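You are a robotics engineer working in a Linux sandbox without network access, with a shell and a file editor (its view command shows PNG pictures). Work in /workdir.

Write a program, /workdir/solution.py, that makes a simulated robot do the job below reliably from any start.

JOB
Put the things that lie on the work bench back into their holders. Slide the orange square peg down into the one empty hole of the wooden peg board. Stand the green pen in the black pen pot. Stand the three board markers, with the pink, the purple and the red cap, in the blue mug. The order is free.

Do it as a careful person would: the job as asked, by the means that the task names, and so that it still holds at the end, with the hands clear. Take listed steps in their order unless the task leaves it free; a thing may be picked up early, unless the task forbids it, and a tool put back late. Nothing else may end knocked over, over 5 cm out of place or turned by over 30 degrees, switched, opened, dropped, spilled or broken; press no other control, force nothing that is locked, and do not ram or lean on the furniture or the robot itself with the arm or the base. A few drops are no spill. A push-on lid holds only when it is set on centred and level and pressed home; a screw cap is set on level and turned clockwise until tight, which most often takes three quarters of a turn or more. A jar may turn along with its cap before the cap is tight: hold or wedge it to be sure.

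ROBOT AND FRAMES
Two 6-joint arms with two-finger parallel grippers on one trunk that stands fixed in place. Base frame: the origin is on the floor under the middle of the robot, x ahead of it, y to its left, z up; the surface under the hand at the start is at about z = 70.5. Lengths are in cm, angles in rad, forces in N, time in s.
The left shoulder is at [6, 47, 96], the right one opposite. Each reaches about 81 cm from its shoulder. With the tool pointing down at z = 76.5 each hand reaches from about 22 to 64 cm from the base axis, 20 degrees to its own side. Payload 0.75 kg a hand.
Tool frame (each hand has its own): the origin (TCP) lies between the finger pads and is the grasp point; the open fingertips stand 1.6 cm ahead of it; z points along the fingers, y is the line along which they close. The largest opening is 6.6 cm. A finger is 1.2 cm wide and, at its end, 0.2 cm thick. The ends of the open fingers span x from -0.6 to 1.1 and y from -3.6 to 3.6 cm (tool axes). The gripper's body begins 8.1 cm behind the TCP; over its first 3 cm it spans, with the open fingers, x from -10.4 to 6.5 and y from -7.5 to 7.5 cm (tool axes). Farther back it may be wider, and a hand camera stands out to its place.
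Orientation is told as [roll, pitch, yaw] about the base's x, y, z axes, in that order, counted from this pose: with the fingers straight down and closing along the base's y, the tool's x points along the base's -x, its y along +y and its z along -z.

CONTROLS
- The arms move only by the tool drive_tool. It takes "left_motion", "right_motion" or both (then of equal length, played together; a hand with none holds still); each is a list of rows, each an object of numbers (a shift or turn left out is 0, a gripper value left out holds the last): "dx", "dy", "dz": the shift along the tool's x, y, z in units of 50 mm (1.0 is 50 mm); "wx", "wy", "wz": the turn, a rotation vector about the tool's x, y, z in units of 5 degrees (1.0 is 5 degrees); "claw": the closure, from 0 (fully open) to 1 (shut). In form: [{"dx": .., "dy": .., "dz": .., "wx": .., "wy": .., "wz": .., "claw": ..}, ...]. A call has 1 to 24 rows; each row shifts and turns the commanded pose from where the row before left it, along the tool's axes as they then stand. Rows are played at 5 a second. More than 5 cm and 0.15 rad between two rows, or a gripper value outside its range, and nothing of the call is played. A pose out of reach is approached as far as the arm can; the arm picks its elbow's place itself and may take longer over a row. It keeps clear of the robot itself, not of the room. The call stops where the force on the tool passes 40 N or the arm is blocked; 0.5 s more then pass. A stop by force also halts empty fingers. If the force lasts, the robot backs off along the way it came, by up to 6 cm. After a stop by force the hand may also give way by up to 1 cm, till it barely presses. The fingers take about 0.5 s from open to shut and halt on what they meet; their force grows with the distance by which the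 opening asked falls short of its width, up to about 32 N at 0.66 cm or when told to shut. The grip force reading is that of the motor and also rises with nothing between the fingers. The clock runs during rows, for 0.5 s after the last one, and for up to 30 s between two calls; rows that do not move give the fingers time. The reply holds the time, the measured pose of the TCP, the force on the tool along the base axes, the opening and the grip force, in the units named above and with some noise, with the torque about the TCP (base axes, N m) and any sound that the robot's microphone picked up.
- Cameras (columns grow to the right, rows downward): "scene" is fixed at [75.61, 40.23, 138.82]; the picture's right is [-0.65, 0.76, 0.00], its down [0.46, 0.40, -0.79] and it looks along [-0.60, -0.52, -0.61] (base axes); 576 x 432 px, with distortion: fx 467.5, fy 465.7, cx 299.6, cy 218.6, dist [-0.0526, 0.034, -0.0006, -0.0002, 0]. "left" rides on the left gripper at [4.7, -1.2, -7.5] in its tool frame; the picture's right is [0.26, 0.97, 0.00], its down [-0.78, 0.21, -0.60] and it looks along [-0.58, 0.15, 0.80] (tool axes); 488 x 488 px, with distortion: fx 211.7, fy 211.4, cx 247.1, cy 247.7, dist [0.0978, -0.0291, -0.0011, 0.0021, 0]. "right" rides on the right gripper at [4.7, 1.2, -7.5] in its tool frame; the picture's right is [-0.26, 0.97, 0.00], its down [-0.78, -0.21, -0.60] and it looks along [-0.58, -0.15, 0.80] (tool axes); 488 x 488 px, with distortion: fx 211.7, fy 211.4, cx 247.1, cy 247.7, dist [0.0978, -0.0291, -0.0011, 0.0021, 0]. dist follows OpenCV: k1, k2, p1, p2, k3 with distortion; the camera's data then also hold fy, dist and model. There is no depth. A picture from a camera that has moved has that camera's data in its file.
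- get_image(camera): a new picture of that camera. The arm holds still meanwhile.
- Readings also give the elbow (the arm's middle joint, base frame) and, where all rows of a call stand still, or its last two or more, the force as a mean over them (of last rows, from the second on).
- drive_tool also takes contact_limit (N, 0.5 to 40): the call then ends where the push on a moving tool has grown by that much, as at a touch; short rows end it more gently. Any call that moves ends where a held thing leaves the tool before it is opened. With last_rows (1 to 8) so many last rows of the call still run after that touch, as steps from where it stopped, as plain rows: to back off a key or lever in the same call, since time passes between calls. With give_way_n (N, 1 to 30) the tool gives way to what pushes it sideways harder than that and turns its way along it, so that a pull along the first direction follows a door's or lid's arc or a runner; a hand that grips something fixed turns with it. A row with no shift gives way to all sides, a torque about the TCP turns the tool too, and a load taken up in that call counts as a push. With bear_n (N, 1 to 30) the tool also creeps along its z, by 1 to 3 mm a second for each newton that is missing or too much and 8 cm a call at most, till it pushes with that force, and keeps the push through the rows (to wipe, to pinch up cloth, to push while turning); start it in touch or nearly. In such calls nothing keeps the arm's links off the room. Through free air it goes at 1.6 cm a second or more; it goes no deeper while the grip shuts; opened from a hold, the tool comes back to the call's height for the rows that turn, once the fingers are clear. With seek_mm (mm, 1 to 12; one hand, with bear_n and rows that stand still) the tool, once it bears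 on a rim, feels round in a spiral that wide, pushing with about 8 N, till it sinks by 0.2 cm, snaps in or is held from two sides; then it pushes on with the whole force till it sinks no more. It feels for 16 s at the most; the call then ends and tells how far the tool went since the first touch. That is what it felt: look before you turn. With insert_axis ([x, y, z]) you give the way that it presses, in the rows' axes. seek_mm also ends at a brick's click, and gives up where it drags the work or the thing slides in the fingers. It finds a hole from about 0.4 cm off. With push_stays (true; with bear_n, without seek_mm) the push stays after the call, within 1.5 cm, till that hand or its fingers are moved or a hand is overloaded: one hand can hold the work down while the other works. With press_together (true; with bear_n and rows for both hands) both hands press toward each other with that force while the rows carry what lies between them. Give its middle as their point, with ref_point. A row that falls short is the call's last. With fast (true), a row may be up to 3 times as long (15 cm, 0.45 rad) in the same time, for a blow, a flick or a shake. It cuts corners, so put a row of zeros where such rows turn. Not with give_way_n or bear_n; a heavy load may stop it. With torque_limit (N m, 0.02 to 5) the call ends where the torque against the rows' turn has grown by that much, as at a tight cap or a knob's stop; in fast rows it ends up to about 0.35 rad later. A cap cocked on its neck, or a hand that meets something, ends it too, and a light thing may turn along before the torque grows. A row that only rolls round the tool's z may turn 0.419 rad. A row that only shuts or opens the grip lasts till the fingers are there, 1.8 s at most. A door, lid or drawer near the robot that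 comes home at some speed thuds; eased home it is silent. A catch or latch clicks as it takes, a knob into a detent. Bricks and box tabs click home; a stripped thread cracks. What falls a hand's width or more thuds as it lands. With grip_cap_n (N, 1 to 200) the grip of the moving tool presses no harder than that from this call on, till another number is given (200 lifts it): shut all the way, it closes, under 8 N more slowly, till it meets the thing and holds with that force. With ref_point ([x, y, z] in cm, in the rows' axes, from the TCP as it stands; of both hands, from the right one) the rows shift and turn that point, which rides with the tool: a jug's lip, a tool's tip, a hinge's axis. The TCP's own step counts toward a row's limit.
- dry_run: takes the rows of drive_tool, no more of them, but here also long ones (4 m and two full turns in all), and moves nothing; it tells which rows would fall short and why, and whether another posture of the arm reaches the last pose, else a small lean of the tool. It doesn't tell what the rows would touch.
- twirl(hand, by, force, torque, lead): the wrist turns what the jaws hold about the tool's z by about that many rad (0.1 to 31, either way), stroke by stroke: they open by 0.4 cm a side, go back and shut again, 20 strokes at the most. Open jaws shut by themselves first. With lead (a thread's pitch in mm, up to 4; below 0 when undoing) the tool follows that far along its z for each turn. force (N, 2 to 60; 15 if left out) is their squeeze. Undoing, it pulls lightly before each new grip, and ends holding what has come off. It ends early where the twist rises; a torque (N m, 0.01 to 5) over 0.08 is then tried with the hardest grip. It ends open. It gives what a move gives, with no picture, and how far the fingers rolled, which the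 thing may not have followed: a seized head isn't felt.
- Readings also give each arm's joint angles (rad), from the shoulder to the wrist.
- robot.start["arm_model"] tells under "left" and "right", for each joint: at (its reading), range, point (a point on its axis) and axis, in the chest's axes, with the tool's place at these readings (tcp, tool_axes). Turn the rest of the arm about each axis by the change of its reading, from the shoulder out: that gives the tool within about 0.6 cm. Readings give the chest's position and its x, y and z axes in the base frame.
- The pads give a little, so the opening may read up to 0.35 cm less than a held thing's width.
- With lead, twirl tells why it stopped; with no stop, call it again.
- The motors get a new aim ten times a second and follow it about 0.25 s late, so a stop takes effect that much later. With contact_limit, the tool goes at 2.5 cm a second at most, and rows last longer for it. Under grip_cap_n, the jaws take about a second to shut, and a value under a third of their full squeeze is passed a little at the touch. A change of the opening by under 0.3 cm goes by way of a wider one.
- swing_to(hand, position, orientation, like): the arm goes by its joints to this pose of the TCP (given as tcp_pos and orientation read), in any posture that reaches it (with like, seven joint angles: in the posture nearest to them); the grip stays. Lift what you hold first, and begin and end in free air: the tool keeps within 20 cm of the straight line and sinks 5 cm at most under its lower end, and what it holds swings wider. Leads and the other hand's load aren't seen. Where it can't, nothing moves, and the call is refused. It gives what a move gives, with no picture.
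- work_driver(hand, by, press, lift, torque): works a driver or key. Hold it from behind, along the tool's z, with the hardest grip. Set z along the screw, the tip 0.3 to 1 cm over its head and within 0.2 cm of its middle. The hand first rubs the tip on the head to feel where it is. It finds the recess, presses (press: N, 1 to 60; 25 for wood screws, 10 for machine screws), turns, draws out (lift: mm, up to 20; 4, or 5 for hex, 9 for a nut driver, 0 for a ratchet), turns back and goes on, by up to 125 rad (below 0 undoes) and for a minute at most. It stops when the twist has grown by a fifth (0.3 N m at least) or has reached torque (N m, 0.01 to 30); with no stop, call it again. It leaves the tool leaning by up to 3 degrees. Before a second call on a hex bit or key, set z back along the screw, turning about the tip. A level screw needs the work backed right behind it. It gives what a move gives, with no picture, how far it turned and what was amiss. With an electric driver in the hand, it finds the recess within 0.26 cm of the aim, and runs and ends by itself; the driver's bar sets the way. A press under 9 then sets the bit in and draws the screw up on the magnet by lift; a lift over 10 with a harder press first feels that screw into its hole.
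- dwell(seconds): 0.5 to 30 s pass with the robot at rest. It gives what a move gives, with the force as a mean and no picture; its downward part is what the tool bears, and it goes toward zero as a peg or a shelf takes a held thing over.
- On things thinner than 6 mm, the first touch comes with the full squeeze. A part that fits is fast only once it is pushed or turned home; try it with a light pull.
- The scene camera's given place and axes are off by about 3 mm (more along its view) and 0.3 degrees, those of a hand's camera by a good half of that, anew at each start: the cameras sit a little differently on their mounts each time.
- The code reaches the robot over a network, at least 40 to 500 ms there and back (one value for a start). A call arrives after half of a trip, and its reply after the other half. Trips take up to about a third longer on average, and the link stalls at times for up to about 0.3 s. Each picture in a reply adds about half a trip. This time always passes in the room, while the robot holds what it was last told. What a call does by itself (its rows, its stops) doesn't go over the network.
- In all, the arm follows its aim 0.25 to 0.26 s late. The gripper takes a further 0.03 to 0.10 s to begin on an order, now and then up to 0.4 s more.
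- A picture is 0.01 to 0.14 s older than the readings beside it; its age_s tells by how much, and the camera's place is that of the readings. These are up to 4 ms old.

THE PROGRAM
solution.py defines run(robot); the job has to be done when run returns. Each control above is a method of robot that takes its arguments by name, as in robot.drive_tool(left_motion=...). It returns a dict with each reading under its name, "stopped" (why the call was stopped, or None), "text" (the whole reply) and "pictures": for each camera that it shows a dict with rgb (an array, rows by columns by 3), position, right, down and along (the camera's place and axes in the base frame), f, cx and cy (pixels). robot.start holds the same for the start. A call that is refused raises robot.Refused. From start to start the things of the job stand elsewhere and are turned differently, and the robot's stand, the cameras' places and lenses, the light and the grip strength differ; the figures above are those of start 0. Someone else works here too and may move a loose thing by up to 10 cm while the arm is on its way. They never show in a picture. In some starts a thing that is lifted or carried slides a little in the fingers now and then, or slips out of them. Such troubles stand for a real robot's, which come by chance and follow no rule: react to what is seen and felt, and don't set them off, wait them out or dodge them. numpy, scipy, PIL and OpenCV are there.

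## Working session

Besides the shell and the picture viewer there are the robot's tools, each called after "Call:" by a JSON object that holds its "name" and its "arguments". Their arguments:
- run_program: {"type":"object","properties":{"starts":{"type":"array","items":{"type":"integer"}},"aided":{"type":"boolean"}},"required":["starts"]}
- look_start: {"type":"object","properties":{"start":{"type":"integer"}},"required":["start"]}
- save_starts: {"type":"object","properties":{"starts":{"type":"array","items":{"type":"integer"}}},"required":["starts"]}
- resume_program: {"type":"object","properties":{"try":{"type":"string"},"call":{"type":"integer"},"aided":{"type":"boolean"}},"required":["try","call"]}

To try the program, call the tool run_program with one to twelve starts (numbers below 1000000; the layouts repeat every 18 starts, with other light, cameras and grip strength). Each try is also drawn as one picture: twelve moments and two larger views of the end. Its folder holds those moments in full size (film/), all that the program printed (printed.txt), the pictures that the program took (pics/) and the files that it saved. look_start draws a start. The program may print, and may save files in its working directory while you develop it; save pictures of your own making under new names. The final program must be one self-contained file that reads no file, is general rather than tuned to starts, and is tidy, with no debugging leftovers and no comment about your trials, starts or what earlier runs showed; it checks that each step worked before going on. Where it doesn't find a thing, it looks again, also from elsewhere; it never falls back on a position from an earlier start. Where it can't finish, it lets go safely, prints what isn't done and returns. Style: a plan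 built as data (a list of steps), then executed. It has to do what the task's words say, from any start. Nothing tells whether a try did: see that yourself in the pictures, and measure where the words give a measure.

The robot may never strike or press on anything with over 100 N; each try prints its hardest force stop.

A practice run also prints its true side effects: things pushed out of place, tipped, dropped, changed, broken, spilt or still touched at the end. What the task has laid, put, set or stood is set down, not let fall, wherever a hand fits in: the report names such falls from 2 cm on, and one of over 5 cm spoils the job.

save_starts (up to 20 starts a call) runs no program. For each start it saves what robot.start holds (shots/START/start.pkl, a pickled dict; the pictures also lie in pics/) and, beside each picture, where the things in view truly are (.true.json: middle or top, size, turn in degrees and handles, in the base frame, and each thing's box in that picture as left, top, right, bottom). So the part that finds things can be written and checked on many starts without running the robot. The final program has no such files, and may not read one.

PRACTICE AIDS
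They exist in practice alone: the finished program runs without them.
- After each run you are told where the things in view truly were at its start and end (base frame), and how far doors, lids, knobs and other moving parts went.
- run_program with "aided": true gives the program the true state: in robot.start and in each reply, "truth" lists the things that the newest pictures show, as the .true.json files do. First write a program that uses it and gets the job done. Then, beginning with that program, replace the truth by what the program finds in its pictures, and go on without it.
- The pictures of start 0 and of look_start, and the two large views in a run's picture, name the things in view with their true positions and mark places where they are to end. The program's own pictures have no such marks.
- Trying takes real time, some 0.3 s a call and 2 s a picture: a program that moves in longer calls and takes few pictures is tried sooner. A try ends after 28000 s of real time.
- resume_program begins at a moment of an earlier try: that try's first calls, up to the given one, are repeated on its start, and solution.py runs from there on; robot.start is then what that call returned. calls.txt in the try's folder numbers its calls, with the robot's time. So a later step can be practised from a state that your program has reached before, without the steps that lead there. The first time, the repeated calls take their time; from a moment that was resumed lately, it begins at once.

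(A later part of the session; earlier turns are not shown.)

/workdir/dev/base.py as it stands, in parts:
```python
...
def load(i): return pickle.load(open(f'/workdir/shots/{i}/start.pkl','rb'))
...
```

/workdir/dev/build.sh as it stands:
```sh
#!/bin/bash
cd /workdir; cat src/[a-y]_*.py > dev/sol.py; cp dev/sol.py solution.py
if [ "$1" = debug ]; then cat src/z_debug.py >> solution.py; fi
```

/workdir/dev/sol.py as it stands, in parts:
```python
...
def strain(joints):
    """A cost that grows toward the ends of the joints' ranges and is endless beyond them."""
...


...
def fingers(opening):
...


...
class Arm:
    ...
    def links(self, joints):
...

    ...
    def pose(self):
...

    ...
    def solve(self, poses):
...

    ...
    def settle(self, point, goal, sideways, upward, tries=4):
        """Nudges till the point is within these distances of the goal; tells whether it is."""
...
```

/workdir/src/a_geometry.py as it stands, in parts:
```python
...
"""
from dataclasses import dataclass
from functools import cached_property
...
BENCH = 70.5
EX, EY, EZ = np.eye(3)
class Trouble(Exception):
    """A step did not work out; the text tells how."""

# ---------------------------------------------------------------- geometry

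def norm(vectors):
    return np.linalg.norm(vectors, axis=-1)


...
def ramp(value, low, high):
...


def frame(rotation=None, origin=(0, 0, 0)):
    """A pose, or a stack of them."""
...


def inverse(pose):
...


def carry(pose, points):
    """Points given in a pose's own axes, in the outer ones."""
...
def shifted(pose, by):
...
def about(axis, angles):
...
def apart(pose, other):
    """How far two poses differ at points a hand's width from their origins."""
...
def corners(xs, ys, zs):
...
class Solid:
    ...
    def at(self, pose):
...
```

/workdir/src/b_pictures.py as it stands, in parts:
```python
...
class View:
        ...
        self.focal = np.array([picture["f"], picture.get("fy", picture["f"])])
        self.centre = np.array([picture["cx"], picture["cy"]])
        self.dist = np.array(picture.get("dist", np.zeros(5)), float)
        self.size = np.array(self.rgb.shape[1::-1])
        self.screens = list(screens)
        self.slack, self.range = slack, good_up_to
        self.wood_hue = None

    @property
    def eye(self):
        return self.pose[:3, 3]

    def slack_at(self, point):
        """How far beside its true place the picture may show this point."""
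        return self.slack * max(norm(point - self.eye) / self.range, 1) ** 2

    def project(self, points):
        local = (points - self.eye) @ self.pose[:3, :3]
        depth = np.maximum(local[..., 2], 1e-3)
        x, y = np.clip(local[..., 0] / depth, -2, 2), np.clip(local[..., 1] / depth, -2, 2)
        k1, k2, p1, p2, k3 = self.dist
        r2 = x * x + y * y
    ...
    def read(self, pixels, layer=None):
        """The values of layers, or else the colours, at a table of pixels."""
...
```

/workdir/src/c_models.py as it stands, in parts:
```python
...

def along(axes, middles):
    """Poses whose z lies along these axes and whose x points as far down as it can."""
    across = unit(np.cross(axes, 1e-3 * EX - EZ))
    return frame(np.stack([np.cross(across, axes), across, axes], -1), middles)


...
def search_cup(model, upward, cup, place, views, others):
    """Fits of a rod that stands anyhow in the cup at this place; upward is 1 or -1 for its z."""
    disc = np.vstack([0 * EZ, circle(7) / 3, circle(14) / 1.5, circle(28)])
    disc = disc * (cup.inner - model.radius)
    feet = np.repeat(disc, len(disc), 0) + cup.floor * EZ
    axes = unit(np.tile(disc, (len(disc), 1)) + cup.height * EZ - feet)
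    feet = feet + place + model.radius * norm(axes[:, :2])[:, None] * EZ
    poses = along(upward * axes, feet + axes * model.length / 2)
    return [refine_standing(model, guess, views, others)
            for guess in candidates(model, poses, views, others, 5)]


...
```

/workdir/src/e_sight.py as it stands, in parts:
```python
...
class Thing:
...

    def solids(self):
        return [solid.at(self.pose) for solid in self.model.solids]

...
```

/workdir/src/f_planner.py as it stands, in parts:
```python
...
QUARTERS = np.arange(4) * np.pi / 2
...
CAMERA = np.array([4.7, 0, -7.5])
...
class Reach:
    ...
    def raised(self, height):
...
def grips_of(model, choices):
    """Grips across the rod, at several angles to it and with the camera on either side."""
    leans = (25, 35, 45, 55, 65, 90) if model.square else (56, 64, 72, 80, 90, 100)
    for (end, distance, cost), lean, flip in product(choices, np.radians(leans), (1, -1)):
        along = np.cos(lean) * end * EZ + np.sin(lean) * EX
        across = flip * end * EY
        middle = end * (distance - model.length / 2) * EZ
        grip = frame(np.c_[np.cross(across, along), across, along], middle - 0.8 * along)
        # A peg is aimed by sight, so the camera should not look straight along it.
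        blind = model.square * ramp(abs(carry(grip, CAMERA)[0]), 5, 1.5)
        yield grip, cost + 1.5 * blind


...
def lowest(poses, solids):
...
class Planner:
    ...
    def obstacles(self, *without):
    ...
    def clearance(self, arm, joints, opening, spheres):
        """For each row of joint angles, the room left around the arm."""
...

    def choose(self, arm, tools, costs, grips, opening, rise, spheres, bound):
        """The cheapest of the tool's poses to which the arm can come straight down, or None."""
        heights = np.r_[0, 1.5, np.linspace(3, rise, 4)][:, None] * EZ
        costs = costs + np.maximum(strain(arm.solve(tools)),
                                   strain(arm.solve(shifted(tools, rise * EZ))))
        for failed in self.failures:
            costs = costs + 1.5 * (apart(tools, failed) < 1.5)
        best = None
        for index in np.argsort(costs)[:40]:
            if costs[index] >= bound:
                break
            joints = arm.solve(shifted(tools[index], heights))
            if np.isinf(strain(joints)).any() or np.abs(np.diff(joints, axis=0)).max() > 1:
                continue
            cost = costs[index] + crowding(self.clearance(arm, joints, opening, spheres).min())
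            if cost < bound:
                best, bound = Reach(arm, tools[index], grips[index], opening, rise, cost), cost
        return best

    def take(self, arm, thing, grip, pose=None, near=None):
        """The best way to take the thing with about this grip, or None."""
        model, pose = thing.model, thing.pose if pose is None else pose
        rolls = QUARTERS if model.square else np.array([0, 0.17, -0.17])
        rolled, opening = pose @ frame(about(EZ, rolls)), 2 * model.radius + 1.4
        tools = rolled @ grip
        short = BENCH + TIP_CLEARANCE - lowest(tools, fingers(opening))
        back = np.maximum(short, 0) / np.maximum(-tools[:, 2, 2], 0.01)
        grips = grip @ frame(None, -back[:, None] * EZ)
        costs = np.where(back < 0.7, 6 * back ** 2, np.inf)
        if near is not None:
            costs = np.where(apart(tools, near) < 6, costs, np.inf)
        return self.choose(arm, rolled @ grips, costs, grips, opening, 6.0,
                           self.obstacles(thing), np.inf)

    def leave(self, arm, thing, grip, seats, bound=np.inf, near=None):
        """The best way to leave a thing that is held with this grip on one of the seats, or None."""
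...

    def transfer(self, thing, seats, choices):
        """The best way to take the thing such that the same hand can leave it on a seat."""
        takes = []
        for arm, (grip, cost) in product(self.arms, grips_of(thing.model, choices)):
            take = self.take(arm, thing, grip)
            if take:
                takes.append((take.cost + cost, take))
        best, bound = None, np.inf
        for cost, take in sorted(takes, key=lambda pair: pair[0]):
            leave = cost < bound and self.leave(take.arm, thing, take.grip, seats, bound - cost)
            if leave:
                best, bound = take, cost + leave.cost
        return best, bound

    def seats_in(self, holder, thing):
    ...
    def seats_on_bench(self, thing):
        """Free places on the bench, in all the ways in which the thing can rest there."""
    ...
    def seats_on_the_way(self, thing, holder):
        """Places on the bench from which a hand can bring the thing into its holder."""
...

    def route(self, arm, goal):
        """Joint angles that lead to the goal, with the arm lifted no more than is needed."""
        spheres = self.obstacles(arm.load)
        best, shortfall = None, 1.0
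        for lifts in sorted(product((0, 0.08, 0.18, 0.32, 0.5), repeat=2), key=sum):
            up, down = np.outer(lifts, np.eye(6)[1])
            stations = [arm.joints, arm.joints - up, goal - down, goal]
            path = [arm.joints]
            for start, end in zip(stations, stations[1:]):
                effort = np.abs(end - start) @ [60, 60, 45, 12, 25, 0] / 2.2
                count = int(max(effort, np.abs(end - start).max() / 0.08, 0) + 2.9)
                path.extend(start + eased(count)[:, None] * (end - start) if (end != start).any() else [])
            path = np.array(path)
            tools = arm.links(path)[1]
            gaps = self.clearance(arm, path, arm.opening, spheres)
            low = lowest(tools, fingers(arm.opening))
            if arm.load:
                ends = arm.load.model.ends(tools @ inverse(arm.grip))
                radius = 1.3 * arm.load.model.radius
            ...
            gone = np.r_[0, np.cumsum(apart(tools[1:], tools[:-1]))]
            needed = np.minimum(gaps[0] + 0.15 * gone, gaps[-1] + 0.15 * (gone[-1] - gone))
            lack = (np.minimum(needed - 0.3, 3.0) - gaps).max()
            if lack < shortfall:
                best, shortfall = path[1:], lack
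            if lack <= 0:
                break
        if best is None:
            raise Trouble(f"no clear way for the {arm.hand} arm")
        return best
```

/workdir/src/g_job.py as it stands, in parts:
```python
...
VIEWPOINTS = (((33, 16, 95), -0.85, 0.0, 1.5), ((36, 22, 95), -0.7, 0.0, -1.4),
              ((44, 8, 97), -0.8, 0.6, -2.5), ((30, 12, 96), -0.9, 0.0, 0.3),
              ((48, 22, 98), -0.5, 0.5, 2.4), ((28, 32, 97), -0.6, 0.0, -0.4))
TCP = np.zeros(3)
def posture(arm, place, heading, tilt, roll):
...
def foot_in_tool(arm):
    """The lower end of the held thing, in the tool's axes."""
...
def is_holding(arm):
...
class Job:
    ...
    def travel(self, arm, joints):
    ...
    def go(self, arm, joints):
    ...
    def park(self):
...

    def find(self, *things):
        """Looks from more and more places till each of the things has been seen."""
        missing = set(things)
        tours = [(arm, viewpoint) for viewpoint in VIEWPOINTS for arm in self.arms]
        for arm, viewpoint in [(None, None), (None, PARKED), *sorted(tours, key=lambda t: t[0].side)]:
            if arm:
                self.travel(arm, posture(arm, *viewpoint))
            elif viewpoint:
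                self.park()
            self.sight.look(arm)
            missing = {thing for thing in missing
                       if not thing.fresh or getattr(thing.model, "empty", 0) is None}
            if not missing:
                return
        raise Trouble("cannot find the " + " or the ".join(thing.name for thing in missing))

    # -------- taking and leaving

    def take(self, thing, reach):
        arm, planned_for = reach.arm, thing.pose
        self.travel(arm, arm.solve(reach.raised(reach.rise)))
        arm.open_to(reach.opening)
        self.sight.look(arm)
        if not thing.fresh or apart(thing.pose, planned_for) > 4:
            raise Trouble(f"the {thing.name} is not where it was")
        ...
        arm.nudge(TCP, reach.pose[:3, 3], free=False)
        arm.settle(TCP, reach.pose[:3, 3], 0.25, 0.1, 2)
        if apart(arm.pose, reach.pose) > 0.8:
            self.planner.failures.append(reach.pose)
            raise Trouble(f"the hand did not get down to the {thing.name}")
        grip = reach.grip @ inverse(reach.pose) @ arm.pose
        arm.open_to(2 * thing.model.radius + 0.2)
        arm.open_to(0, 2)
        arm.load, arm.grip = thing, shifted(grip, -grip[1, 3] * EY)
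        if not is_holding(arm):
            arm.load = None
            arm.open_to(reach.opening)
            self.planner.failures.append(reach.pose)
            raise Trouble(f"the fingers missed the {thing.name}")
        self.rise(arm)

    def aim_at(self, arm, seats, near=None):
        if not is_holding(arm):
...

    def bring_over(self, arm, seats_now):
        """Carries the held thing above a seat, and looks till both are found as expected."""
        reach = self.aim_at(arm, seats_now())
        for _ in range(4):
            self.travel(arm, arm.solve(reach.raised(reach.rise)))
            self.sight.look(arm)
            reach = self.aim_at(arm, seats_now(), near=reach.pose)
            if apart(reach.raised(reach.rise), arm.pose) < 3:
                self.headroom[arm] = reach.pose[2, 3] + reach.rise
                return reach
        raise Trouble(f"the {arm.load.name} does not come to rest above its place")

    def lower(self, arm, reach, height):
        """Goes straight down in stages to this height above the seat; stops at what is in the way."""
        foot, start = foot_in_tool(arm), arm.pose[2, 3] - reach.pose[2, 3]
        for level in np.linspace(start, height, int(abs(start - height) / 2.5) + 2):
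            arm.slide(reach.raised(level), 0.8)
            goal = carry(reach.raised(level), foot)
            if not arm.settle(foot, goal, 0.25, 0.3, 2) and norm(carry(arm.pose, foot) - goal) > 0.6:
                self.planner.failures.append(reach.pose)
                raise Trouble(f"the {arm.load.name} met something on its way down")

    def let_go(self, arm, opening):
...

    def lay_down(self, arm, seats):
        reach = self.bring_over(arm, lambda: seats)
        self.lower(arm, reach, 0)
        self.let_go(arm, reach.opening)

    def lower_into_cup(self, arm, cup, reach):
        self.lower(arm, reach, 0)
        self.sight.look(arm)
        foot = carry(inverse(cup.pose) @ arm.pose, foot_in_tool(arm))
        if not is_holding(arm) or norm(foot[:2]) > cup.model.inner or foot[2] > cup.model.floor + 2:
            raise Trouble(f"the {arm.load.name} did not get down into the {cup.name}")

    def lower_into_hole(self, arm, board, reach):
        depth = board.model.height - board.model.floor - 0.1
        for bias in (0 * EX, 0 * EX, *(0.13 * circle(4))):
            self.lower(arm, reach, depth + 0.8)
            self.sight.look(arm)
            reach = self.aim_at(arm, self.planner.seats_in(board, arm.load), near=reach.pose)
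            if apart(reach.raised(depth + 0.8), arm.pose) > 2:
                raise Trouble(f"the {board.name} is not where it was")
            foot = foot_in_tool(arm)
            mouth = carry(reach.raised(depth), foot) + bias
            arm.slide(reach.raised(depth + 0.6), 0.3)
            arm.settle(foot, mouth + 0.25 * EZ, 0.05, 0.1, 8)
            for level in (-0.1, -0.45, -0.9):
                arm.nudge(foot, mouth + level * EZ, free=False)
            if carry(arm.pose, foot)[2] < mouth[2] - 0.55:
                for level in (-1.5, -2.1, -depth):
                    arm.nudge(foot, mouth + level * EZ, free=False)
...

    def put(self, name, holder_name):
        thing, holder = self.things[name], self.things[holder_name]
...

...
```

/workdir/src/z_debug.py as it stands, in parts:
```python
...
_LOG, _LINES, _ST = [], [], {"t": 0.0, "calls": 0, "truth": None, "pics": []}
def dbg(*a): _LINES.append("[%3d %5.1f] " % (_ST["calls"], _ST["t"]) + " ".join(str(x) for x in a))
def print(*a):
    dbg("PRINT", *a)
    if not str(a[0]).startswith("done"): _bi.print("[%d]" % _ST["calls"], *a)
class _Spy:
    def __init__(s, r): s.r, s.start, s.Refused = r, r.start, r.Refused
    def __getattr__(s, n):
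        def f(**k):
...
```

```bash
cd /workdir && python - <<'EOF'
def sub(path, old, new, count=1):
    s=open(path).read()
    assert old in s, (path, old[:60])
    open(path,'w').write(s.replace(old,new,count))
f='src/f_planner.py'
sub(f,'''        # A peg is aimed by sight, so the camera should not look straight along it.
        blind = model.square * ramp(abs(carry(grip, CAMERA)[0]), 5, 1.5)
        yield grip, cost + 1.5 * blind
''','''        # The camera should have the holder in sight: past a peg, and from above over a cup.
        blind = ramp(abs(carry(grip, CAMERA)[0]), 5, 1.5) if model.square else 0.7 * (flip < 0)
        yield grip, cost + 1.5 * blind
''')
sub(f,'''[60, 60, 45, 12, 25, 0] / 2.2
                count = int(max(effort, np.abs(end - start).max() / 0.08, 0) + 2.9)''','''[60, 60, 45, 12, 25, 0] / 3.2
                count = int(max(effort, np.abs(end - start).max() / 0.085) + 2.9)''')
sub(f,'''        rolls = QUARTERS if model.square else np.array([0, 0.17, -0.17])
''','''        rolls = QUARTERS if model.square else np.array([0, 0.17, -0.17])
        if not model.square and abs(pose[2, 2]) > 0.3:
            rolls = np.arange(24) * np.pi / 12
        rise = 6.0 + (thing.holder.model.height if thing.holder else 0)
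''')
sub(f,'''grips, opening, 6.0,
                           self.obstacles(thing), np.inf)''','''grips, opening, rise,
                           self.obstacles(thing), np.inf)''')
g='src/g_job.py'
s=open(g).read()
i=s.index('    def find(self, *things):'); j=s.index('    # -------- taking and leaving')
s=s[:i]+'''    def viewpoints(self, things):
        """Arms and joint angles to look from: first down at where the things were, then all round."""
        places = [thing.pose[:3, 3] for thing in things if thing.pose is not None]
        for place, turn in product(places, (0, 1.2)):
            for arm in sorted(self.arms, key=lambda arm: -arm.side * place[1]):
                joints = self.planner.overlook(arm, place, turn)
                if joints is not None:
                    yield arm, joints
                    break
        for arm in self.arms:
            for viewpoint in VIEWPOINTS[:4]:
                yield arm, posture(arm, *viewpoint)

    def find(self, *things):
        """Looks from more and more places till each of the things has been seen."""
        missing = set(things)

        def look(arm=None):
            self.sight.look(arm)
            missing.difference_update(thing for thing in things if thing.is_known)
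            return not missing

        if look():
            return
        self.park()
        if look():
            return
        for arm, joints in self.viewpoints(list(missing)):
            with suppress(NoWay):
                self.travel(arm, joints)
                if look(arm):
                    return
        raise Trouble("cannot find the " + " or the ".join(thing.name for thing in missing))

'''+s[j:]
i=s.index('    def bring_over(self'); j=s.index('    def lower(self')
s=s[:i]+'''    def bring_over(self, arm, seats_now, holder=None):
        """Carries the held thing above a seat, and looks till both are found as expected."""
        reach = self.aim_at(arm, seats_now())
        for _ in range(5):
            self.travel(arm, arm.solve(reach.raised(reach.rise)))
            self.sight.look(arm)
            if holder and not holder.fresh:
                self.find(holder)
                holder = None
            reach = self.aim_at(arm, seats_now(), near=reach.pose)
            if apart(reach.raised(reach.rise), arm.pose) < 3:
                self.headroom[arm] = reach.pose[2, 3] + reach.rise
                return reach
        raise Trouble(f"the {arm.load.name} does not come to rest above its place")

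'''+s[j:]
i=s.index('    def lower_into_cup'); j=s.index('    def lower_into_hole')
s=s[:i]+'''    def lower_into_cup(self, arm, cup, reach):
        self.lower(arm, reach, 0)
        self.sight.look(arm)
        foot = carry(inverse(cup.pose) @ arm.pose, foot_in_tool(arm))
        if not is_holding(arm) or norm(foot[:2]) > cup.model.inner or foot[2] > cup.model.floor + 2:
            raise Trouble(f"the {arm.load.name} did not get down into the {cup.name}")

'''+s[j:]
i=s.index('    def put(self')
s=s[:i]+'''    def insert(self, arm, holder):
        """Sets the held thing into the holder; where it does not get down, rises and aims anew."""
        thing = arm.load
        lower = self.lower_into_hole if thing.model.square else self.lower_into_cup
        for tries_left in (2, 1, 0):
            reach = self.bring_over(arm, lambda: self.planner.seats_in(holder, thing), holder)
            try:
                lower(arm, holder, reach)
                break
            except Trouble:
                if not tries_left or not is_holding(arm):
                    raise
        self.let_go(arm, reach.opening)
        thing.holder = holder
        self.sight.look(arm)

    def shift_over(self, thing, holder):
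        """Lays a thing that no hand can bring straight to its holder where one can."""
        seats = self.planner.seats_on_the_way(thing, holder)
        grips = thing.model.grips + [(1, thing.model.length / 2 - 0.5, 0.0)]
        reach = self.planner.transfer(thing, seats, grips)
        if not reach:
            raise Trouble(f"no hand can take the {thing.name}")
        self.take(thing, reach)
        self.lay_down(reach.arm, seats)
        self.park()

    def put(self, thing, holder):
        for _ in range(3):
            self.find(thing, holder)
            if thing.holder is holder:
                return
            reach = self.planner.transfer(thing, self.planner.seats_in(holder, thing), thing.model.grips)
            if reach:
                self.take(thing, reach)
                self.insert(reach.arm, holder)
                if thing.holder is not holder:
                    raise Trouble(f"the {thing.name} did not stay in the {holder.name}")
                return
            self.shift_over(thing, holder)
        raise Trouble(f"no hand can bring the {thing.name} to the {holder.name}")

    def review(self):
        """With the hands clear, looks at all that has been put into a holder."""
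        self.park()
        self.find(*(thing for thing in self.things.values() if thing.holder))

    # -------- when something goes wrong

    def set_down(self, arm):
        """Lowers the held thing where it is, till it rests on something, and lets go."""
        self.headroom[arm] = arm.pose[2, 3]
        for _ in range(30):
            goal = shifted(arm.pose, -EZ)
            room = min(lowest(goal, fingers(arm.opening) + arm.body),
                       lowest(goal @ inverse(arm.grip), arm.load.model.solids)) - BENCH
            if room < -0.5 or not arm.settle(TCP, goal[:3, 3], 0.6, 0.5, 2):
                break
        self.let_go(arm, 2 * arm.load.model.radius + 1.2)

    def free_hands(self):
        """Puts down what a hand still holds and gets both hands clear."""
        for arm in self.arms:
            for remedy in (self.rise, self.lay_down, self.lay_down, self.set_down, None):
                if arm.load and not is_holding(arm):
                    arm.load.pose, arm.load = None, None
                if remedy and (arm.load or arm in self.headroom):
                    with suppress(Trouble, self.robot.Refused):
                        remedy(arm)

    def attempt(self, action, *arguments):
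        """Carries out an action; tells whether it went through. The hands are empty after it."""
        try:
            action(*arguments)
            return True
        except (Trouble, self.robot.Refused) as trouble:
            print(f"trouble: {trouble}")
            self.free_hands()
            return False


@dataclass
class Step:
    thing: str
    holder: str

    def __str__(self):
        return f"{self.thing} into the {self.holder}"


PLAN = [
    Step("orange peg", "peg board"),
    Step("pink marker", "blue mug"),
    Step("purple marker", "blue mug"),
    Step("red marker", "blue mug"),
    Step("green pen", "pen pot"),
]
ROUNDS, TRIES = 4, 2


def run(robot):
    job = Job(robot)
    things = job.things

    def open_steps():
        return [step for step in PLAN if things[step.thing].holder is not things[step.holder]]

    if any(job.attempt(job.get_to_know_bench) for _ in range(TRIES)):
        for _ in range(ROUNDS):
            for step in open_steps():
                any(job.attempt(job.put, things[step.thing], things[step.holder]) for _ in range(TRIES))
            job.attempt(job.review)
            if not open_steps():
                break
    any(job.attempt(job.park) for _ in range(TRIES))
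    for step in PLAN:
        print("NOT done:" if step in open_steps() else "done:", step)
'''
s=s.replace('''    def lay_down(self, arm, seats):
''','''    def lay_down(self, arm, seats=None):
        seats = seats or self.planner.seats_on_bench(arm.load)
''')
s=s.replace('''        arm.load, arm.grip = thing, shifted(grip, -grip[1, 3] * EY)
        if not is_holding(arm):
            arm.load = None
''','''        arm.load, arm.grip = thing, grip @ frame(None, inverse(grip)[1, 3] * 0 * EY)
        arm.grip = shifted(grip, -(grip[:3, 3] @ grip[:3, 1]) * grip[:3, 1] * (1, 1, 0))
        if not is_holding(arm):
            arm.load = None
''')
s=s.replace('''        arm.load, arm.grip = thing, grip @ frame(None, inverse(grip)[1, 3] * 0 * EY)
        arm.grip = shifted(grip, -(grip[:3, 3] @ grip[:3, 1]) * grip[:3, 1] * (1, 1, 0))
''','''        arm.load, arm.grip = thing, shifted(grip, -grip[1, 3] * EY)
''')
s=s.replace('''            raise Trouble(f"the fingers missed the {thing.name}")
        self.rise(arm)
''','''            raise Trouble(f"the fingers missed the {thing.name}")
        thing.holder = None
        self.rise(arm)
''')
open(g,'w').write(s)
sub(f,'''                best, bound = take, cost + leave.cost
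        return best, bound
''','''                best, bound = take, cost + leave.cost
        return best
''')
sub(f,'''            raise Trouble(f"no clear way''','''            raise NoWay(f"no clear way''')
sub(f,'''    def route(self, arm, goal):''','''    def overlook(self, arm, place, turn):
        """Joint angles at which the hand's camera looks down at the place from nearby, or None."""
        heading, tilt, roll = corners(np.arange(12) * np.pi / 6, [0, 0.3, 0.6, 0.9],
                                      np.arange(8) * np.pi / 4).T
        cameras = about(EZ, heading) @ about(EY, np.pi - tilt) @ about(EZ, roll)
        eyes = np.r_[place[:2], BENCH + 5] - 27 * cameras[:, :, 2]
        joints = arm.solve(frame(cameras, eyes) @ inverse(arm.mount))
        costs = strain(joints) + 2 * tilt * (1 - np.cos(heading - turn)) + np.abs(tilt - 0.3 - turn / 4)
        spheres = self.obstacles(arm.load)
        for index in np.argsort(costs)[:20]:
            if (costs[index] < 4 and arm.links(joints[index])[1][2, 3] > BENCH + 19
                    and self.clearance(arm, joints[[index]], arm.opening, spheres)[0] > 3):
                return joints[index]
        return None

    def route(self, arm, goal):''')
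sub('src/a_geometry.py','''

# ---------------------------------------------------------------- geometry''','''

class NoWay(Trouble):
    """An arm cannot get somewhere without touching something."""


# ---------------------------------------------------------------- geometry''')
sub('src/a_geometry.py','from dataclasses','from contextlib import suppress\nfrom dataclasses')
sub('src/e_sight.py','''    def solids(self):
        return [solid.at(self.pose)''','''    @property
    def is_known(self):
        return self.fresh and not (isinstance(self.model, Board) and self.model.empty is None)

    def solids(self):
        return [solid.at(self.pose)''')
EOF
cat dev/plan1.py
```

```text
import sys,time
from sol import *
from base import load,truth
np.set_printoptions(precision=2,suppress=True,linewidth=200)
def truths(T):
    hole=[t for t in T if t['name']=='left peg hole'][0]['top'];o={'board':frame(None,(hole[0],hole[1]-5.5,BENCH))}
    for t in T:
        n=t['name'];c=np.array(t.get('centre',[0,0,0]));yaw=about(EZ,np.radians(t.get('yaw',0)))
        if n=='board marker': o[{-17:'pink',-1:'purple',-3:'red'}[round(c[1]-hole[1])]]=frame(LYING,c+[0.875,0,0])
        if n=='pen':o['pen']=frame(yaw@about(EZ,np.pi)@LYING,c)
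        if n=='pen pot':o['pot']=frame(None,(c[0],c[1],BENCH))
        if n=='mug':o['mug']=frame(yaw,np.r_[c[:2],BENCH]-1.9*yaw[:,0])
        if n=='square peg' and c[2]<74.6:o['peg']=frame(yaw,c)
    return o
def models(): return {'board':Board(5.5),'mug':Mug(),'pot':Pot(),'peg':Peg(),'pink':Marker('pink'),'purple':Marker('purple'),'red':Marker('red'),'pen':Pen()}
class Rb: pass
def desc(r):
    z=r.grip[:3,2];end=-np.sign(r.grip[2,3])
    return '%s end%+d d%.1f a%.0f f%+d c%.1f'%(r.arm.hand[0],end,r.grip[2,3],np.degrees(np.arccos(z[2]*end)),r.grip[1,1]*end,r.cost)
if __name__=='__main__':
  rng=np.random.default_rng(int(sys.argv[1]))
  for i in range(18):
    r=Rb();r.start=load(i);arms=[Arm(r,'left'),Arm(r,'right')]
    for a in arms: a.offsets=rng.normal(0,0.025,6)*(sys.argv[1]!='0')
    T=truths(truth(i));th={n:Thing(n,m,T[n]) for n,m in models().items()}
    S=Sight(r,arms,list(th.values()));S.grain=GrainMap(View(r.start['pictures']['scene']));P=Planner(S);out=[];t0=time.time()
    for n,h in (('peg','board'),('pink','mug'),('purple','mug'),('red','mug'),('pen','pot')):
        t,h=th[n],th[h];seats=P.seats_in(h,t);take,c=P.transfer(t,seats,t.model.grips);tag=''
        if not take:
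            s2=P.seats_on_the_way(t,h);take,c=P.transfer(t,s2,t.model.grips+[(1,t.model.length/2-0.5,0)])
            if not take: out.append(n+' FAIL %d'%len(s2.costs));continue
            lv=P.leave(take.arm,t,take.grip,s2);t.pose=lv.pose@inverse(lv.grip);tag='RELAY(%s->%s) '%(desc(take),t.pose[:2,3])
            take,c=P.transfer(t,seats,t.model.grips)
            if not take: out.append(n+tag+' FAIL2');continue
        lv=P.leave(take.arm,t,take.grip,seats);a=take.arm
        a.joints=a.solve(take.raised(take.rise));a.load,a.grip,a.opening=t,take.grip,2*t.model.radius
        try: k=len(P.route(a,a.solve(lv.raised(lv.rise))))
        except Trouble: k=-1
        a.load=None;t.pose=lv.pose@inverse(lv.grip);t.holder=h
        out.append('%s %s%s/%.1f n%d'%(n,tag,desc(take),lv.cost,k))
    print(i,'%.0fs'%(time.time()-t0),' | '.join(out),flush=True)
```

```bash
cd /workdir && sed -i 's/^def along(axes, middles)/def pointing(axes, middles)/; s/poses = along(/poses = pointing(/' src/c_models.py && sed -i 's/take,c=P.transfer/take=P.transfer/g' dev/plan1.py && python - <<'EOF'
s=open('/workdir/dev/plan1.py').read()
s=s.replace("    print(i,'%.0fs'","    out.append('OV '+''.join(''.join('-' if P.overlook(a,th[n].pose[:3,3],tn) is None else a.hand[0] for a in arms for tn in (0,1.2))+' ' for n in ('mug','pot','board')))\n    print(i,'%.0fs'")
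open('/workdir/dev/plan1.py','w').write(s)
EOF
dev/build.sh && cd dev && time python plan1.py 0 | sed 's/end//g' | cut -c1-260
```

```text
0 6s peg l -1 d2.5 a25 f-1 c0.0/0.6 n33 | pink r -1 d5.5 a56 f+1 c0.4/0.0 n49 | purple r +1 d-5.1 a90 f+1 c1.1/0.8 n75 | red r +1 d-5.3 a80 f+1 c0.1/0.4 n89 | pen l +1 d-4.5 a72 f+1 c2.5/0.1 n55 | OV llrr llrr llrr 
1 5s peg l -1 d2.5 a25 f-1 c0.1/0.3 n21 | pink r +1 d-5.1 a90 f+1 c0.0/0.0 n31 | purple r +1 d-5.1 a90 f+1 c0.9/0.8 n39 | red r +1 d-5.4 a72 f+1 c0.2/0.3 n61 | pen l -1 d4.9 a90 f+1 c1.5/0.0 n50 | OV llrr llrr llrr 
2 5s peg l -1 d2.5 a25 f-1 c0.2/0.0 n20 | pink r +1 d-5.1 a90 f+1 c0.0/0.0 n41 | purple l +1 d-5.3 a80 f+1 c0.3/1.2 n35 | red l +1 d-5.6 a64 f+1 c0.5/16.1 n60 | pen l +1 d-4.3 a80 f+1 c2.1/0.0 n56 | OV llrr llrr llrr 
3 6s peg l -1 d2.4 a35 f-1 c0.0/0.7 n54 | pink r +1 d-5.1 a90 f+1 c0.0/0.0 n53 | purple r +1 d-5.1 a90 f+1 c1.1/0.8 n75 | red r +1 d-5.3 a80 f+1 c0.1/0.4 n74 | pen l -1 d5.1 a80 f+1 c1.8/0.0 n54 | OV llrr llrr llrr 
4 6s peg l -1 d2.3 a45 f-1 c0.0/0.3 n29 | pink r +1 d-5.1 a90 f+1 c0.0/0.0 n40 | purple r +1 d-5.1 a90 f+1 c1.1/0.8 n54 | red r +1 d-5.3 a80 f+1 c0.1/0.4 n53 | pen l -1 d4.9 a90 f+1 c1.5/0.0 n54 | OV llrr llrr llrr 
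5 7s peg l -1 d2.5 a25 f-1 c0.0/0.0 n36 | pink r +1 d-5.1 a90 f+1 c0.0/0.0 n49 | purple r +1 d-5.1 a90 f+1 c1.1/1.0 n72 | red r +1 d-5.3 a80 f+1 c0.1/0.3 n81 | pen l +1 d-4.3 a80 f-1 c1.6/0.0 n38 | OV llrr llrr llrr 
6 6s peg l -1 d2.4 a35 f-1 c0.4/0.3 n27 | pink r +1 d-5.1 a90 f+1 c0.0/0.0 n34 | purple r +1 d-5.1 a90 f+1 c1.1/0.8 n32 | red r +1 d-5.4 a72 f+1 c0.2/0.3 n52 | pen l +1 d-4.3 a80 f+1 c2.1/0.0 n33 | OV llrr llrr llrr 
7 8s peg l -1 d2.4 a35 f-1 c0.0/0.1 n56 | pink r +1 d-5.1 a90 f+1 c0.0/0.0 n39 | purple r +1 d-5.1 a90 f+1 c1.1/0.8 n53 | red r +1 d-5.3 a80 f+1 c0.1/0.4 n52 | pen l +1 d-4.1 a90 f-1 c1.2/0.8 n50 | OV llrr llrr llrr 
8 8s peg l -1 d2.4 a35 f-1 c0.0/0.3 n20 | pink r +1 d-5.1 a90 f+1 c0.0/0.0 n45 | purple r +1 d-5.1 a90 f+1 c1.1/0.8 n62 | red r +1 d-5.3 a80 f+1 c0.1/0.4 n58 | pen l -1 d4.9 a90 f+1 c1.3/0.0 n49 | OV llrr llrr llrr 
9 6s peg r -1 d2.2 a55 f-1 c0.1/0.2 n18 | pink r +1 d-5.1 a90 f+1 c0.2/0.0 n32 | purple r +1 d-4.3 a90 f+1 c0.0/3.4 n33 | red r +1 d-5.3 a80 f+1 c0.1/0.3 n35 | pen l -1 d4.9 a90 f-1 c1.4/0.0 n52 | OV llrr llrr llrr 
10 6s peg r -1 d2.2 a55 f-1 c0.0/0.2 n22 | pink r +1 d-5.1 a90 f+1 c0.2/0.0 n31 | purple r +1 d-5.1 a90 f+1 c1.1/0.8 n35 | red r +1 d-5.4 a72 f+1 c0.2/0.4 n49 | pen l -1 d4.9 a90 f+1 c1.4/0.0 n46 | OV --rr llrr llrr 
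11 7s peg r -1 d2.3 a45 f-1 c0.0/0.3 n25 | pink r +1 d-5.1 a90 f+1 c0.2/0.0 n31 | purple r +1 d-5.1 a90 f+1 c1.1/0.8 n37 | red r +1 d-5.4 a72 f+1 c0.2/0.4 n47 | pen l -1 d4.9 a90 f+1 c1.1/0.0 n35 | OV llrr llrr llrr 
12 7s peg l -1 d2.3 a45 f-1 c0.0/0.2 n50 | pink r +1 d-5.1 a90 f+1 c0.0/0.0 n30 | purple r +1 d-5.3 a80 f+1 c0.1/0.2 n35 | red r +1 d-5.6 a64 f+1 c0.4/2.4 n83 | pen l -1 d4.9 a90 f+1 c1.8/0.0 n41 | OV --rr llrr llrr 
13 7s peg l -1 d2.5 a25 f-1 c0.0/0.7 n29 | pink r +1 d-5.1 a90 f+1 c0.0/0.0 n48 | purple r +1 d-5.3 a80 f+1 c0.1/0.2 n70 | red r +1 d-5.6 a64 f+1 c0.4/2.3 n40 | pen l +1 d-4.3 a80 f+1 c2.3/0.0 n58 | OV llrr llrr llrr 
14 8s peg r -1 d2.4 a35 f-1 c1.0/0.9 n25 | pink r +1 d-5.1 a90 f+1 c0.1/0.0 n36 | purple r +1 d-5.3 a80 f+1 c0.1/0.2 n40 | red r +1 d-5.4 a72 f+1 c0.2/2.3 n40 | pen l -1 d4.9 a90 f+1 c1.7/0.0 n32 | OV --rr llrr llrr 
15 7s peg l -1 d2.5 a25 f-1 c0.0/0.0 n22 | pink r +1 d-5.1 a90 f+1 c0.0/0.0 n47 | purple r +1 d-5.1 a90 f+1 c0.9/0.8 n71 | red r +1 d-5.3 a80 f+1 c0.1/0.3 n82 | pen l -1 d4.9 a90 f+1 c1.1/0.0 n32 | OV llrr llrr llrr 
16 6s peg l -1 d2.3 a45 f-1 c0.0/0.2 n50 | pink r +1 d-5.1 a90 f+1 c0.0/0.0 n43 | purple r +1 d-5.3 a80 f+1 c0.1/0.2 n49 | red r +1 d-5.6 a64 f+1 c0.4/2.3 n41 | pen l -1 d4.9 a90 f-1 c1.1/0.0 n39 | OV llrr ll-- llrr 
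17 4s peg l -1 d2.5 a25 f-1 c1.9/1.2 n31 | pink r +1 d-5.1 a90 f+1 c0.0/0.0 n47 | purple l +1 d-5.6 a64 f+1 c0.4/3.0 n39 | red l +1 d-5.6 a64 f+1 c0.3/12.6 n34 | pen l -1 d4.9 a90 f+1 c2.1/0.0 n36 | OV llrr llrr llrr 
real	2m1.791s
user	2m0.999s
sys	0m0.644s
```

```bash
cd /workdir && python - <<'EOF'
def sub(path, old, new, count=1):
    s=open(path).read()
    assert old in s, (path, old[:60])
    open(path,'w').write(s.replace(old,new,count))
f='src/f_planner.py'
sub(f,'def transfer(self, thing, seats, choices):','def transfer(self, thing, seats, choices, bound=np.inf):')
sub(f,'        best, bound = None, np.inf\n        for cost, take','        best = None\n        for cost, take')
g='src/g_job.py'
sub(g,'''        if not reach:
            raise Trouble(f"no hand can take the {thing.name}")
        self.take(thing, reach)
        self.lay_down(reach.arm, seats)
        self.park()
''','''        if reach:
            self.take(thing, reach)
            self.lay_down(reach.arm, seats)
            self.park()
''')
sub(g,'''        for _ in range(3):
            self.find(thing, holder)
            if thing.holder is holder:
                return
            reach = self.planner.transfer(thing, self.planner.seats_in(holder, thing), thing.model.grips)
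''','''        for bound in (8, 12, np.inf):
            self.find(thing, holder)
            if thing.holder is holder:
                return
            seats = self.planner.seats_in(holder, thing)
            reach = self.planner.transfer(thing, seats, thing.model.grips, bound)
''')
sub(g,'''            self.shift_over(thing, holder)
''','''            if bound < np.inf:
                self.shift_over(thing, holder)
''')
sub('src/z_debug.py','''    if not str(a[0]).startswith("done"): _bi.print("[%d]" % _ST["calls"], *a)''','''    if not str(a[0]).startswith("done"): _bi.print("[%d]" % _ST["calls"], *a)
_ti = Trouble.__init__
def _tinit(s, *a): _ti(s, *a); dbg("RAISE", *a)
Trouble.__init__ = _tinit''')
EOF
dev/build.sh debug
```

```text
(no output)
```

Call:
{"name": "run_program", "arguments": {"starts": [0,2,9,14], "aided": true}}

```text
start 0: the program ran to its end; ended at 692 s after 297 calls; force stops 14, the hardest at 40 N; side effects: none; picture: runs/008_start0/film.png
truly, at the start (base frame, cm): square peg middle [41.6, -5.1, 74.2], turned -45.0 degrees; left peg hole top [52.0, 1.5, 71.3], turned -90.0 degrees; pen middle [30.3, 14.4, 71.0], turned -96.0 degrees; pen pot middle [41.0, 15.5, 75.4], turned -115.0 degrees; board marker middle [31.9, -15.1, 71.4], turned -90.0 degrees; mug middle [33.7, -24.0, 75.2], turned -15.0 degrees; board marker middle [29.6, 0.9, 71.4], turned -90.0 degrees; board marker middle [38.6, -1.1, 71.4], turned -90.0 degrees; marker cap middle [35.5, 0.9, 71.4], turned -90.0 degrees; marker cap middle [37.8, -15.1, 71.4], turned -90.0 degrees; marker cap middle [44.5, -1.1, 71.4], turned -90.0 degrees; square peg middle [52.0, -9.5, 75.0], turned -90.0 degrees; square peg middle [52.0, -4.0, 75.0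], turned -90.0 degrees; peg board middle [52.0, -4.0, 72.2], turned -90.0 degrees; kitchen scale middle [55.0, 37.0, 71.4], turned -90.0 degrees
truly, at the end (base frame, cm): square peg middle [51.9, 1.6, 75.0], turned -89.0 degrees; left peg hole top [51.9, 1.7, 71.3], turned -90.0 degrees; pen middle [42.5, 13.3, 77.8], turned -45.0 degrees; pen pot middle [41.0, 15.5, 75.4], turned -115.0 degrees; board marker middle [30.6, -21.9, 77.5], turned 66.0 degrees; mug middle [33.7, -24.0, 75.2], turned -15.0 degrees; board marker middle [34.3, -23.7, 79.2], turned 168.0 degrees; board marker middle [29.6, -23.8, 79.1], turned -162.0 degrees; marker cap middle [29.6, -21.1, 83.2], turned 66.0 degrees; marker cap middle [34.3, -23.7, 73.3], turned 168.0 degrees
truly, parts that move: kitchen scale tare button slides from 0 (shut) to 2 (open) mm: -0 at the start, -0 to -0 on the way, -0 at the end
[40] trouble: no way to put down the orange peg as it is held
[52] trouble: the left arm stopped: stopped in row 4 (left hand): the force on the tool passed its limit at 40 N (the readings are from after the stop); the commanded pose is now the measured one
[55] trouble: the left arm stopped: stopped in row 7 (left hand): the force on the tool passed its limit at 40 N (the readings are from after the stop); the commanded pose is now the measured one
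[58] trouble: the left arm stopped: stopped in row 4 (left hand): the force on the tool passed its limit at 40 N (the readings are from after the stop); the commanded pose is now the measured one
[61] trouble: the left arm stopped: stopped in row 5 (left hand): the force on the tool passed its limit at 40 N (the readings are from after the stop); the commanded pose is now the measured one
[64] trouble: the left arm stopped: stopped in row 6 (left hand): the force on the tool passed its limit at 40 N (the readings are from after the stop); the commanded pose is now the measured one
[67] trouble: the left arm stopped: stopped in row 4 (left hand): the force on the tool passed its limit at 40 N (the readings are from after the stop); the commanded pose is now the measured one
[70] trouble: the left arm stopped: stopped in row 7 (left hand): the force on the tool passed its limit at 40 N (the readings are from after the stop); the commanded pose is now the measured one
[73] trouble: the left arm stopped: stopped in row 6 (left hand): the force on the tool passed its limit at 40 N (the readings are from after the stop); the commanded pose is now the measured one
[76] trouble: the left arm stopped: stopped in row 5 (left hand): the force on the tool passed its limit at 40 N (the readings are from after the stop); the commanded pose is now the measured one
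[78] trouble: the left arm stopped: stopped in row 8 (left hand): the force on the tool passed its limit at 40 N (the readings are from after the stop); the commanded pose is now the measured one
[81] trouble: the left arm stopped: stopped in row 4 (left hand): the force on the tool passed its limit at 40 N (the readings are from after the stop); the commanded pose is now the measured one
[84] trouble: the left arm stopped: stopped in row 7 (left hand): the force on the tool passed its limit at 40 N (the readings are from after the stop); the commanded pose is now the measured one
cpu 154

start 2: the program ran to its end; ended at 662 s after 248 calls; force stops 0; side effects: none; picture: runs/008_start2/film.png
truly, at the start (base frame, cm): square peg middle [49.9, 17.9, 74.2], turned 22.0 degrees; left peg hole top [57.0, 16.5, 71.3], turned -90.0 degrees; pen middle [25.8, 27.9, 71.0], turned -13.0 degrees; pen pot middle [44.2, 26.4, 75.4], turned 123.0 degrees; board marker middle [36.9, -0.1, 71.4], turned -90.0 degrees; mug middle [47.4, -17.8, 75.2], turned -165.0 degrees; board marker middle [34.7, 15.9, 71.4], turned -90.0 degrees; board marker middle [43.7, 13.9, 71.4], turned -90.0 degrees; marker cap middle [42.8, -0.1, 71.4], turned -90.0 degrees; kitchen scale tare button middle [51.4, 46.5, 72.4], slid to -0.0 (shut 0.0, open 0.2); square peg middle [57.0, 5.5, 75.0], turned -90.0 degrees; marker cap middle [40.5, 15.9, 71.4], turned -90.0 degrees; square peg middle [57.0, 11.0, 75.0], turned -90.0 degrees; marker cap middle [49.5, 13.9, 71.4], turned -90.0 degrees; kitchen scale middle [60.0, 52.0, 71.4], turned -90.0 degrees; peg board middle [57.0, 11.0, 72.2], turned -90.0 degrees
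truly, at the end (base frame, cm): square peg middle [57.0, 16.7, 75.0], turned -90.0 degrees; left peg hole top [57.0, 16.6, 71.3], turned -90.0 degrees; pen middle [45.6, 24.3, 77.8], turned -46.0 degrees; pen pot middle [44.2, 26.4, 75.4], turned 123.0 degrees; board marker middle [50.5, -15.2, 79.2], turned 148.0 degrees; mug middle [47.4, -17.8, 75.2], turned -165.0 degrees; board marker middle [47.5, -17.5, 79.2], turned 46.0 degrees; board marker middle [49.1, -19.0, 79.2], turned -150.0 degrees
truly, parts that move: kitchen scale tare button slides from 0 (shut) to 2 (open) mm: -0 at the start, -0 to -0 on the way, -0 at the end
cpu 122

start 9: the program ran to its end; ended at 562 s after 234 calls; force stops 0; side effects: none; picture: runs/008_start9/film.png
truly, at the start (base frame, cm): square peg middle [41.5, -1.6, 74.2], turned 111.0 degrees; left peg hole top [52.0, -3.5, 71.3], turned -90.0 degrees; pen middle [25.3, 26.9, 71.0], turned 135.0 degrees; pen pot middle [43.0, 11.6, 75.4], turned -151.0 degrees; board marker middle [31.9, -20.1, 71.4], turned -90.0 degrees; mug middle [34.0, -32.7, 75.2], turned 170.0 degrees; board marker middle [29.6, -4.1, 71.4], turned -90.0 degrees; board marker middle [38.6, -6.1, 71.4], turned -90.0 degrees; marker cap middle [35.5, -4.1, 71.4], turned -90.0 degrees; kitchen scale tare button middle [46.4, 26.5, 72.4], slid to -0.0 (shut 0.0, open 0.2); marker cap middle [44.5, -6.1, 71.4], turned -90.0 degrees; marker cap middle [37.8, -20.1, 71.4], turned -90.0 degrees; square peg middle [52.0, -9.0, 75.0], turned -90.0 degrees; square peg middle [52.0, -14.5, 75.0], turned -90.0 degrees; peg board middle [52.0, -9.0, 72.2], turned -90.0 degrees; kitchen scale middle [55.0, 32.0, 71.4], turned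 -90.0 degrees
truly, at the end (base frame, cm): square peg middle [51.8, -3.6, 75.0], turned 0.0 degrees; left peg hole top [51.9, -3.5, 71.3], turned -90.0 degrees; pen middle [44.4, 13.7, 77.9], turned -116.0 degrees; pen pot middle [43.0, 11.6, 75.4], turned -151.0 degrees; board marker middle [37.2, -35.0, 79.1], turned 29.0 degrees; mug middle [34.0, -32.7, 75.2], turned 170.0 degrees; board marker middle [33.8, -32.9, 79.2], turned 166.0 degrees; board marker middle [36.7, -31.4, 79.2], turned 13.0 degrees; marker cap middle [33.8, -32.9, 73.3], turned 166.0 degrees; marker cap middle [36.4, -33.9, 73.5], turned 29.0 degrees; kitchen scale tare button middle [46.4, 26.5, 72.4], slid to -0.0 (shut 0.0, open 0.2)
truly, parts that move: kitchen scale tare button slides from 0 (shut) to 2 (open) mm: -0 at the start, -0 to -0 on the way, -0 at the end
[110] trouble: no way to put down the purple marker as it is held
cpu 96

start 14: the program ran to its end; ended at 922 s after 342 calls; force stops 15, the hardest at 40 N; side effects: none; picture: runs/008_start14/film.png
truly, at the start (base frame, cm): square peg middle [47.6, 1.1, 74.2], turned 137.0 degrees; left peg hole top [57.0, -3.5, 71.3], turned -90.0 degrees; pen middle [26.5, 16.0, 71.0], turned -103.0 degrees; pen pot middle [44.4, 8.8, 75.4], turned 91.0 degrees; board marker middle [36.9, -20.1, 71.4], turned -90.0 degrees; mug middle [55.8, -25.4, 75.2], turned 26.0 degrees; board marker middle [34.6, -4.1, 71.4], turned -90.0 degrees; board marker middle [43.6, -6.1, 71.4], turned -90.0 degrees; marker cap middle [40.5, -4.1, 71.4], turned -90.0 degrees; marker cap middle [49.5, -6.1, 71.4], turned -90.0 degrees; kitchen scale tare button middle [51.4, 26.5, 72.4], slid to -0.0 (shut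 0.0, open 0.2); square peg middle [57.0, -9.0, 75.0], turned -90.0 degrees; peg board middle [57.0, -9.0, 72.2], turned -90.0 degrees; square peg middle [57.0, -14.5, 75.0], turned -90.0 degrees; marker cap middle [42.8, -20.1, 71.4], turned -90.0 degrees; kitchen scale middle [60.0, 32.0, 71.4], turned -90.0 degrees
truly, at the end (base frame, cm): square peg middle [69.7, -1.8, 71.6], turned 105.0 degrees; left peg hole top [57.0, -3.5, 71.3], turned -90.0 degrees; pen middle [46.9, 8.9, 77.8], turned -178.0 degrees; pen pot middle [44.4, 8.8, 75.4], turned 91.0 degrees; board marker middle [52.8, -25.4, 79.2], turned 31.0 degrees; mug middle [55.8, -25.4, 75.2], turned 26.0 degrees; board marker middle [55.6, -24.1, 79.2], turned 173.0 degrees; board marker middle [53.3, -27.7, 79.2], turned 163.0 degrees
truly, parts that move: kitchen scale tare button slides from 0 (shut) to 2 (open) mm: -0 at the start, -0 to -0 on the way, -0 at the end
the readings are from after the stop); the commanded pose is now the measured one
[83] trouble: the right arm stopped: stopped in row 4 (right hand): the force on the tool passed its limit at 40 N (the readings are from after the stop); the commanded pose is now the measured one
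[86] trouble: the right arm stopped: stopped in row 6 (right hand): the force on the tool passed its limit at 40 N (the readings are from after the stop); the commanded pose is now the measured one
[89] trouble: the right arm stopped: stopped in row 7 (right hand): the force on the tool passed its limit at 40 N (the readings are from after the stop); the commanded pose is now the measured one
[92] trouble: the right arm stopped: stopped in row 5 (right hand): the force on the tool passed its limit at 40 N (the readings are from after the stop); the commanded pose is now the measured one
[94] trouble: the right arm stopped: stopped in row 5 (right hand): the force on the tool passed its limit at 40 N (the readings are from after the stop); the commanded pose is now the measured one
[97] trouble: no hand can bring the orange peg to the peg board
[100] trouble: no hand can bring the orange peg to the peg board
[103] trouble: the right arm stopped: stopped in row 5 (right hand): the force on the tool passed its limit at 40 N (the readings are from after the stop); the commanded pose is now the measured one
[106] trouble: the right arm stopped: stopped in row 5 (right hand): the force on the tool passed its limit at 40 N (the readings are from after the stop); the commanded pose is now the measured one
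[109] trouble: the right arm stopped: stopped in row 4 (right hand): the force on the tool passed its limit at 40 N (the readings are from after the stop); the commanded pose is now the measured one
[195] trouble: the fingers missed the green pen
[211] trouble: the left arm stopped: stopped in row 10 (left hand): the held thing left the tool; the commanded pose is now the measured one
[218] trouble: no hand can bring the orange peg to the peg board
[221] trouble: no hand can bring the orange peg to the peg board
[237] trouble: the right arm stopped: stopped in row 1 (right hand): the force on the tool passed its limit at 40 N (the readings are from after the stop); the commanded pose is now the measured one
[328] trouble: no hand can bring the orange peg to the peg board
[331] trouble: no hand can bring the orange peg to the peg board
[342] NOT done: orange peg into the peg board
cpu 237
```

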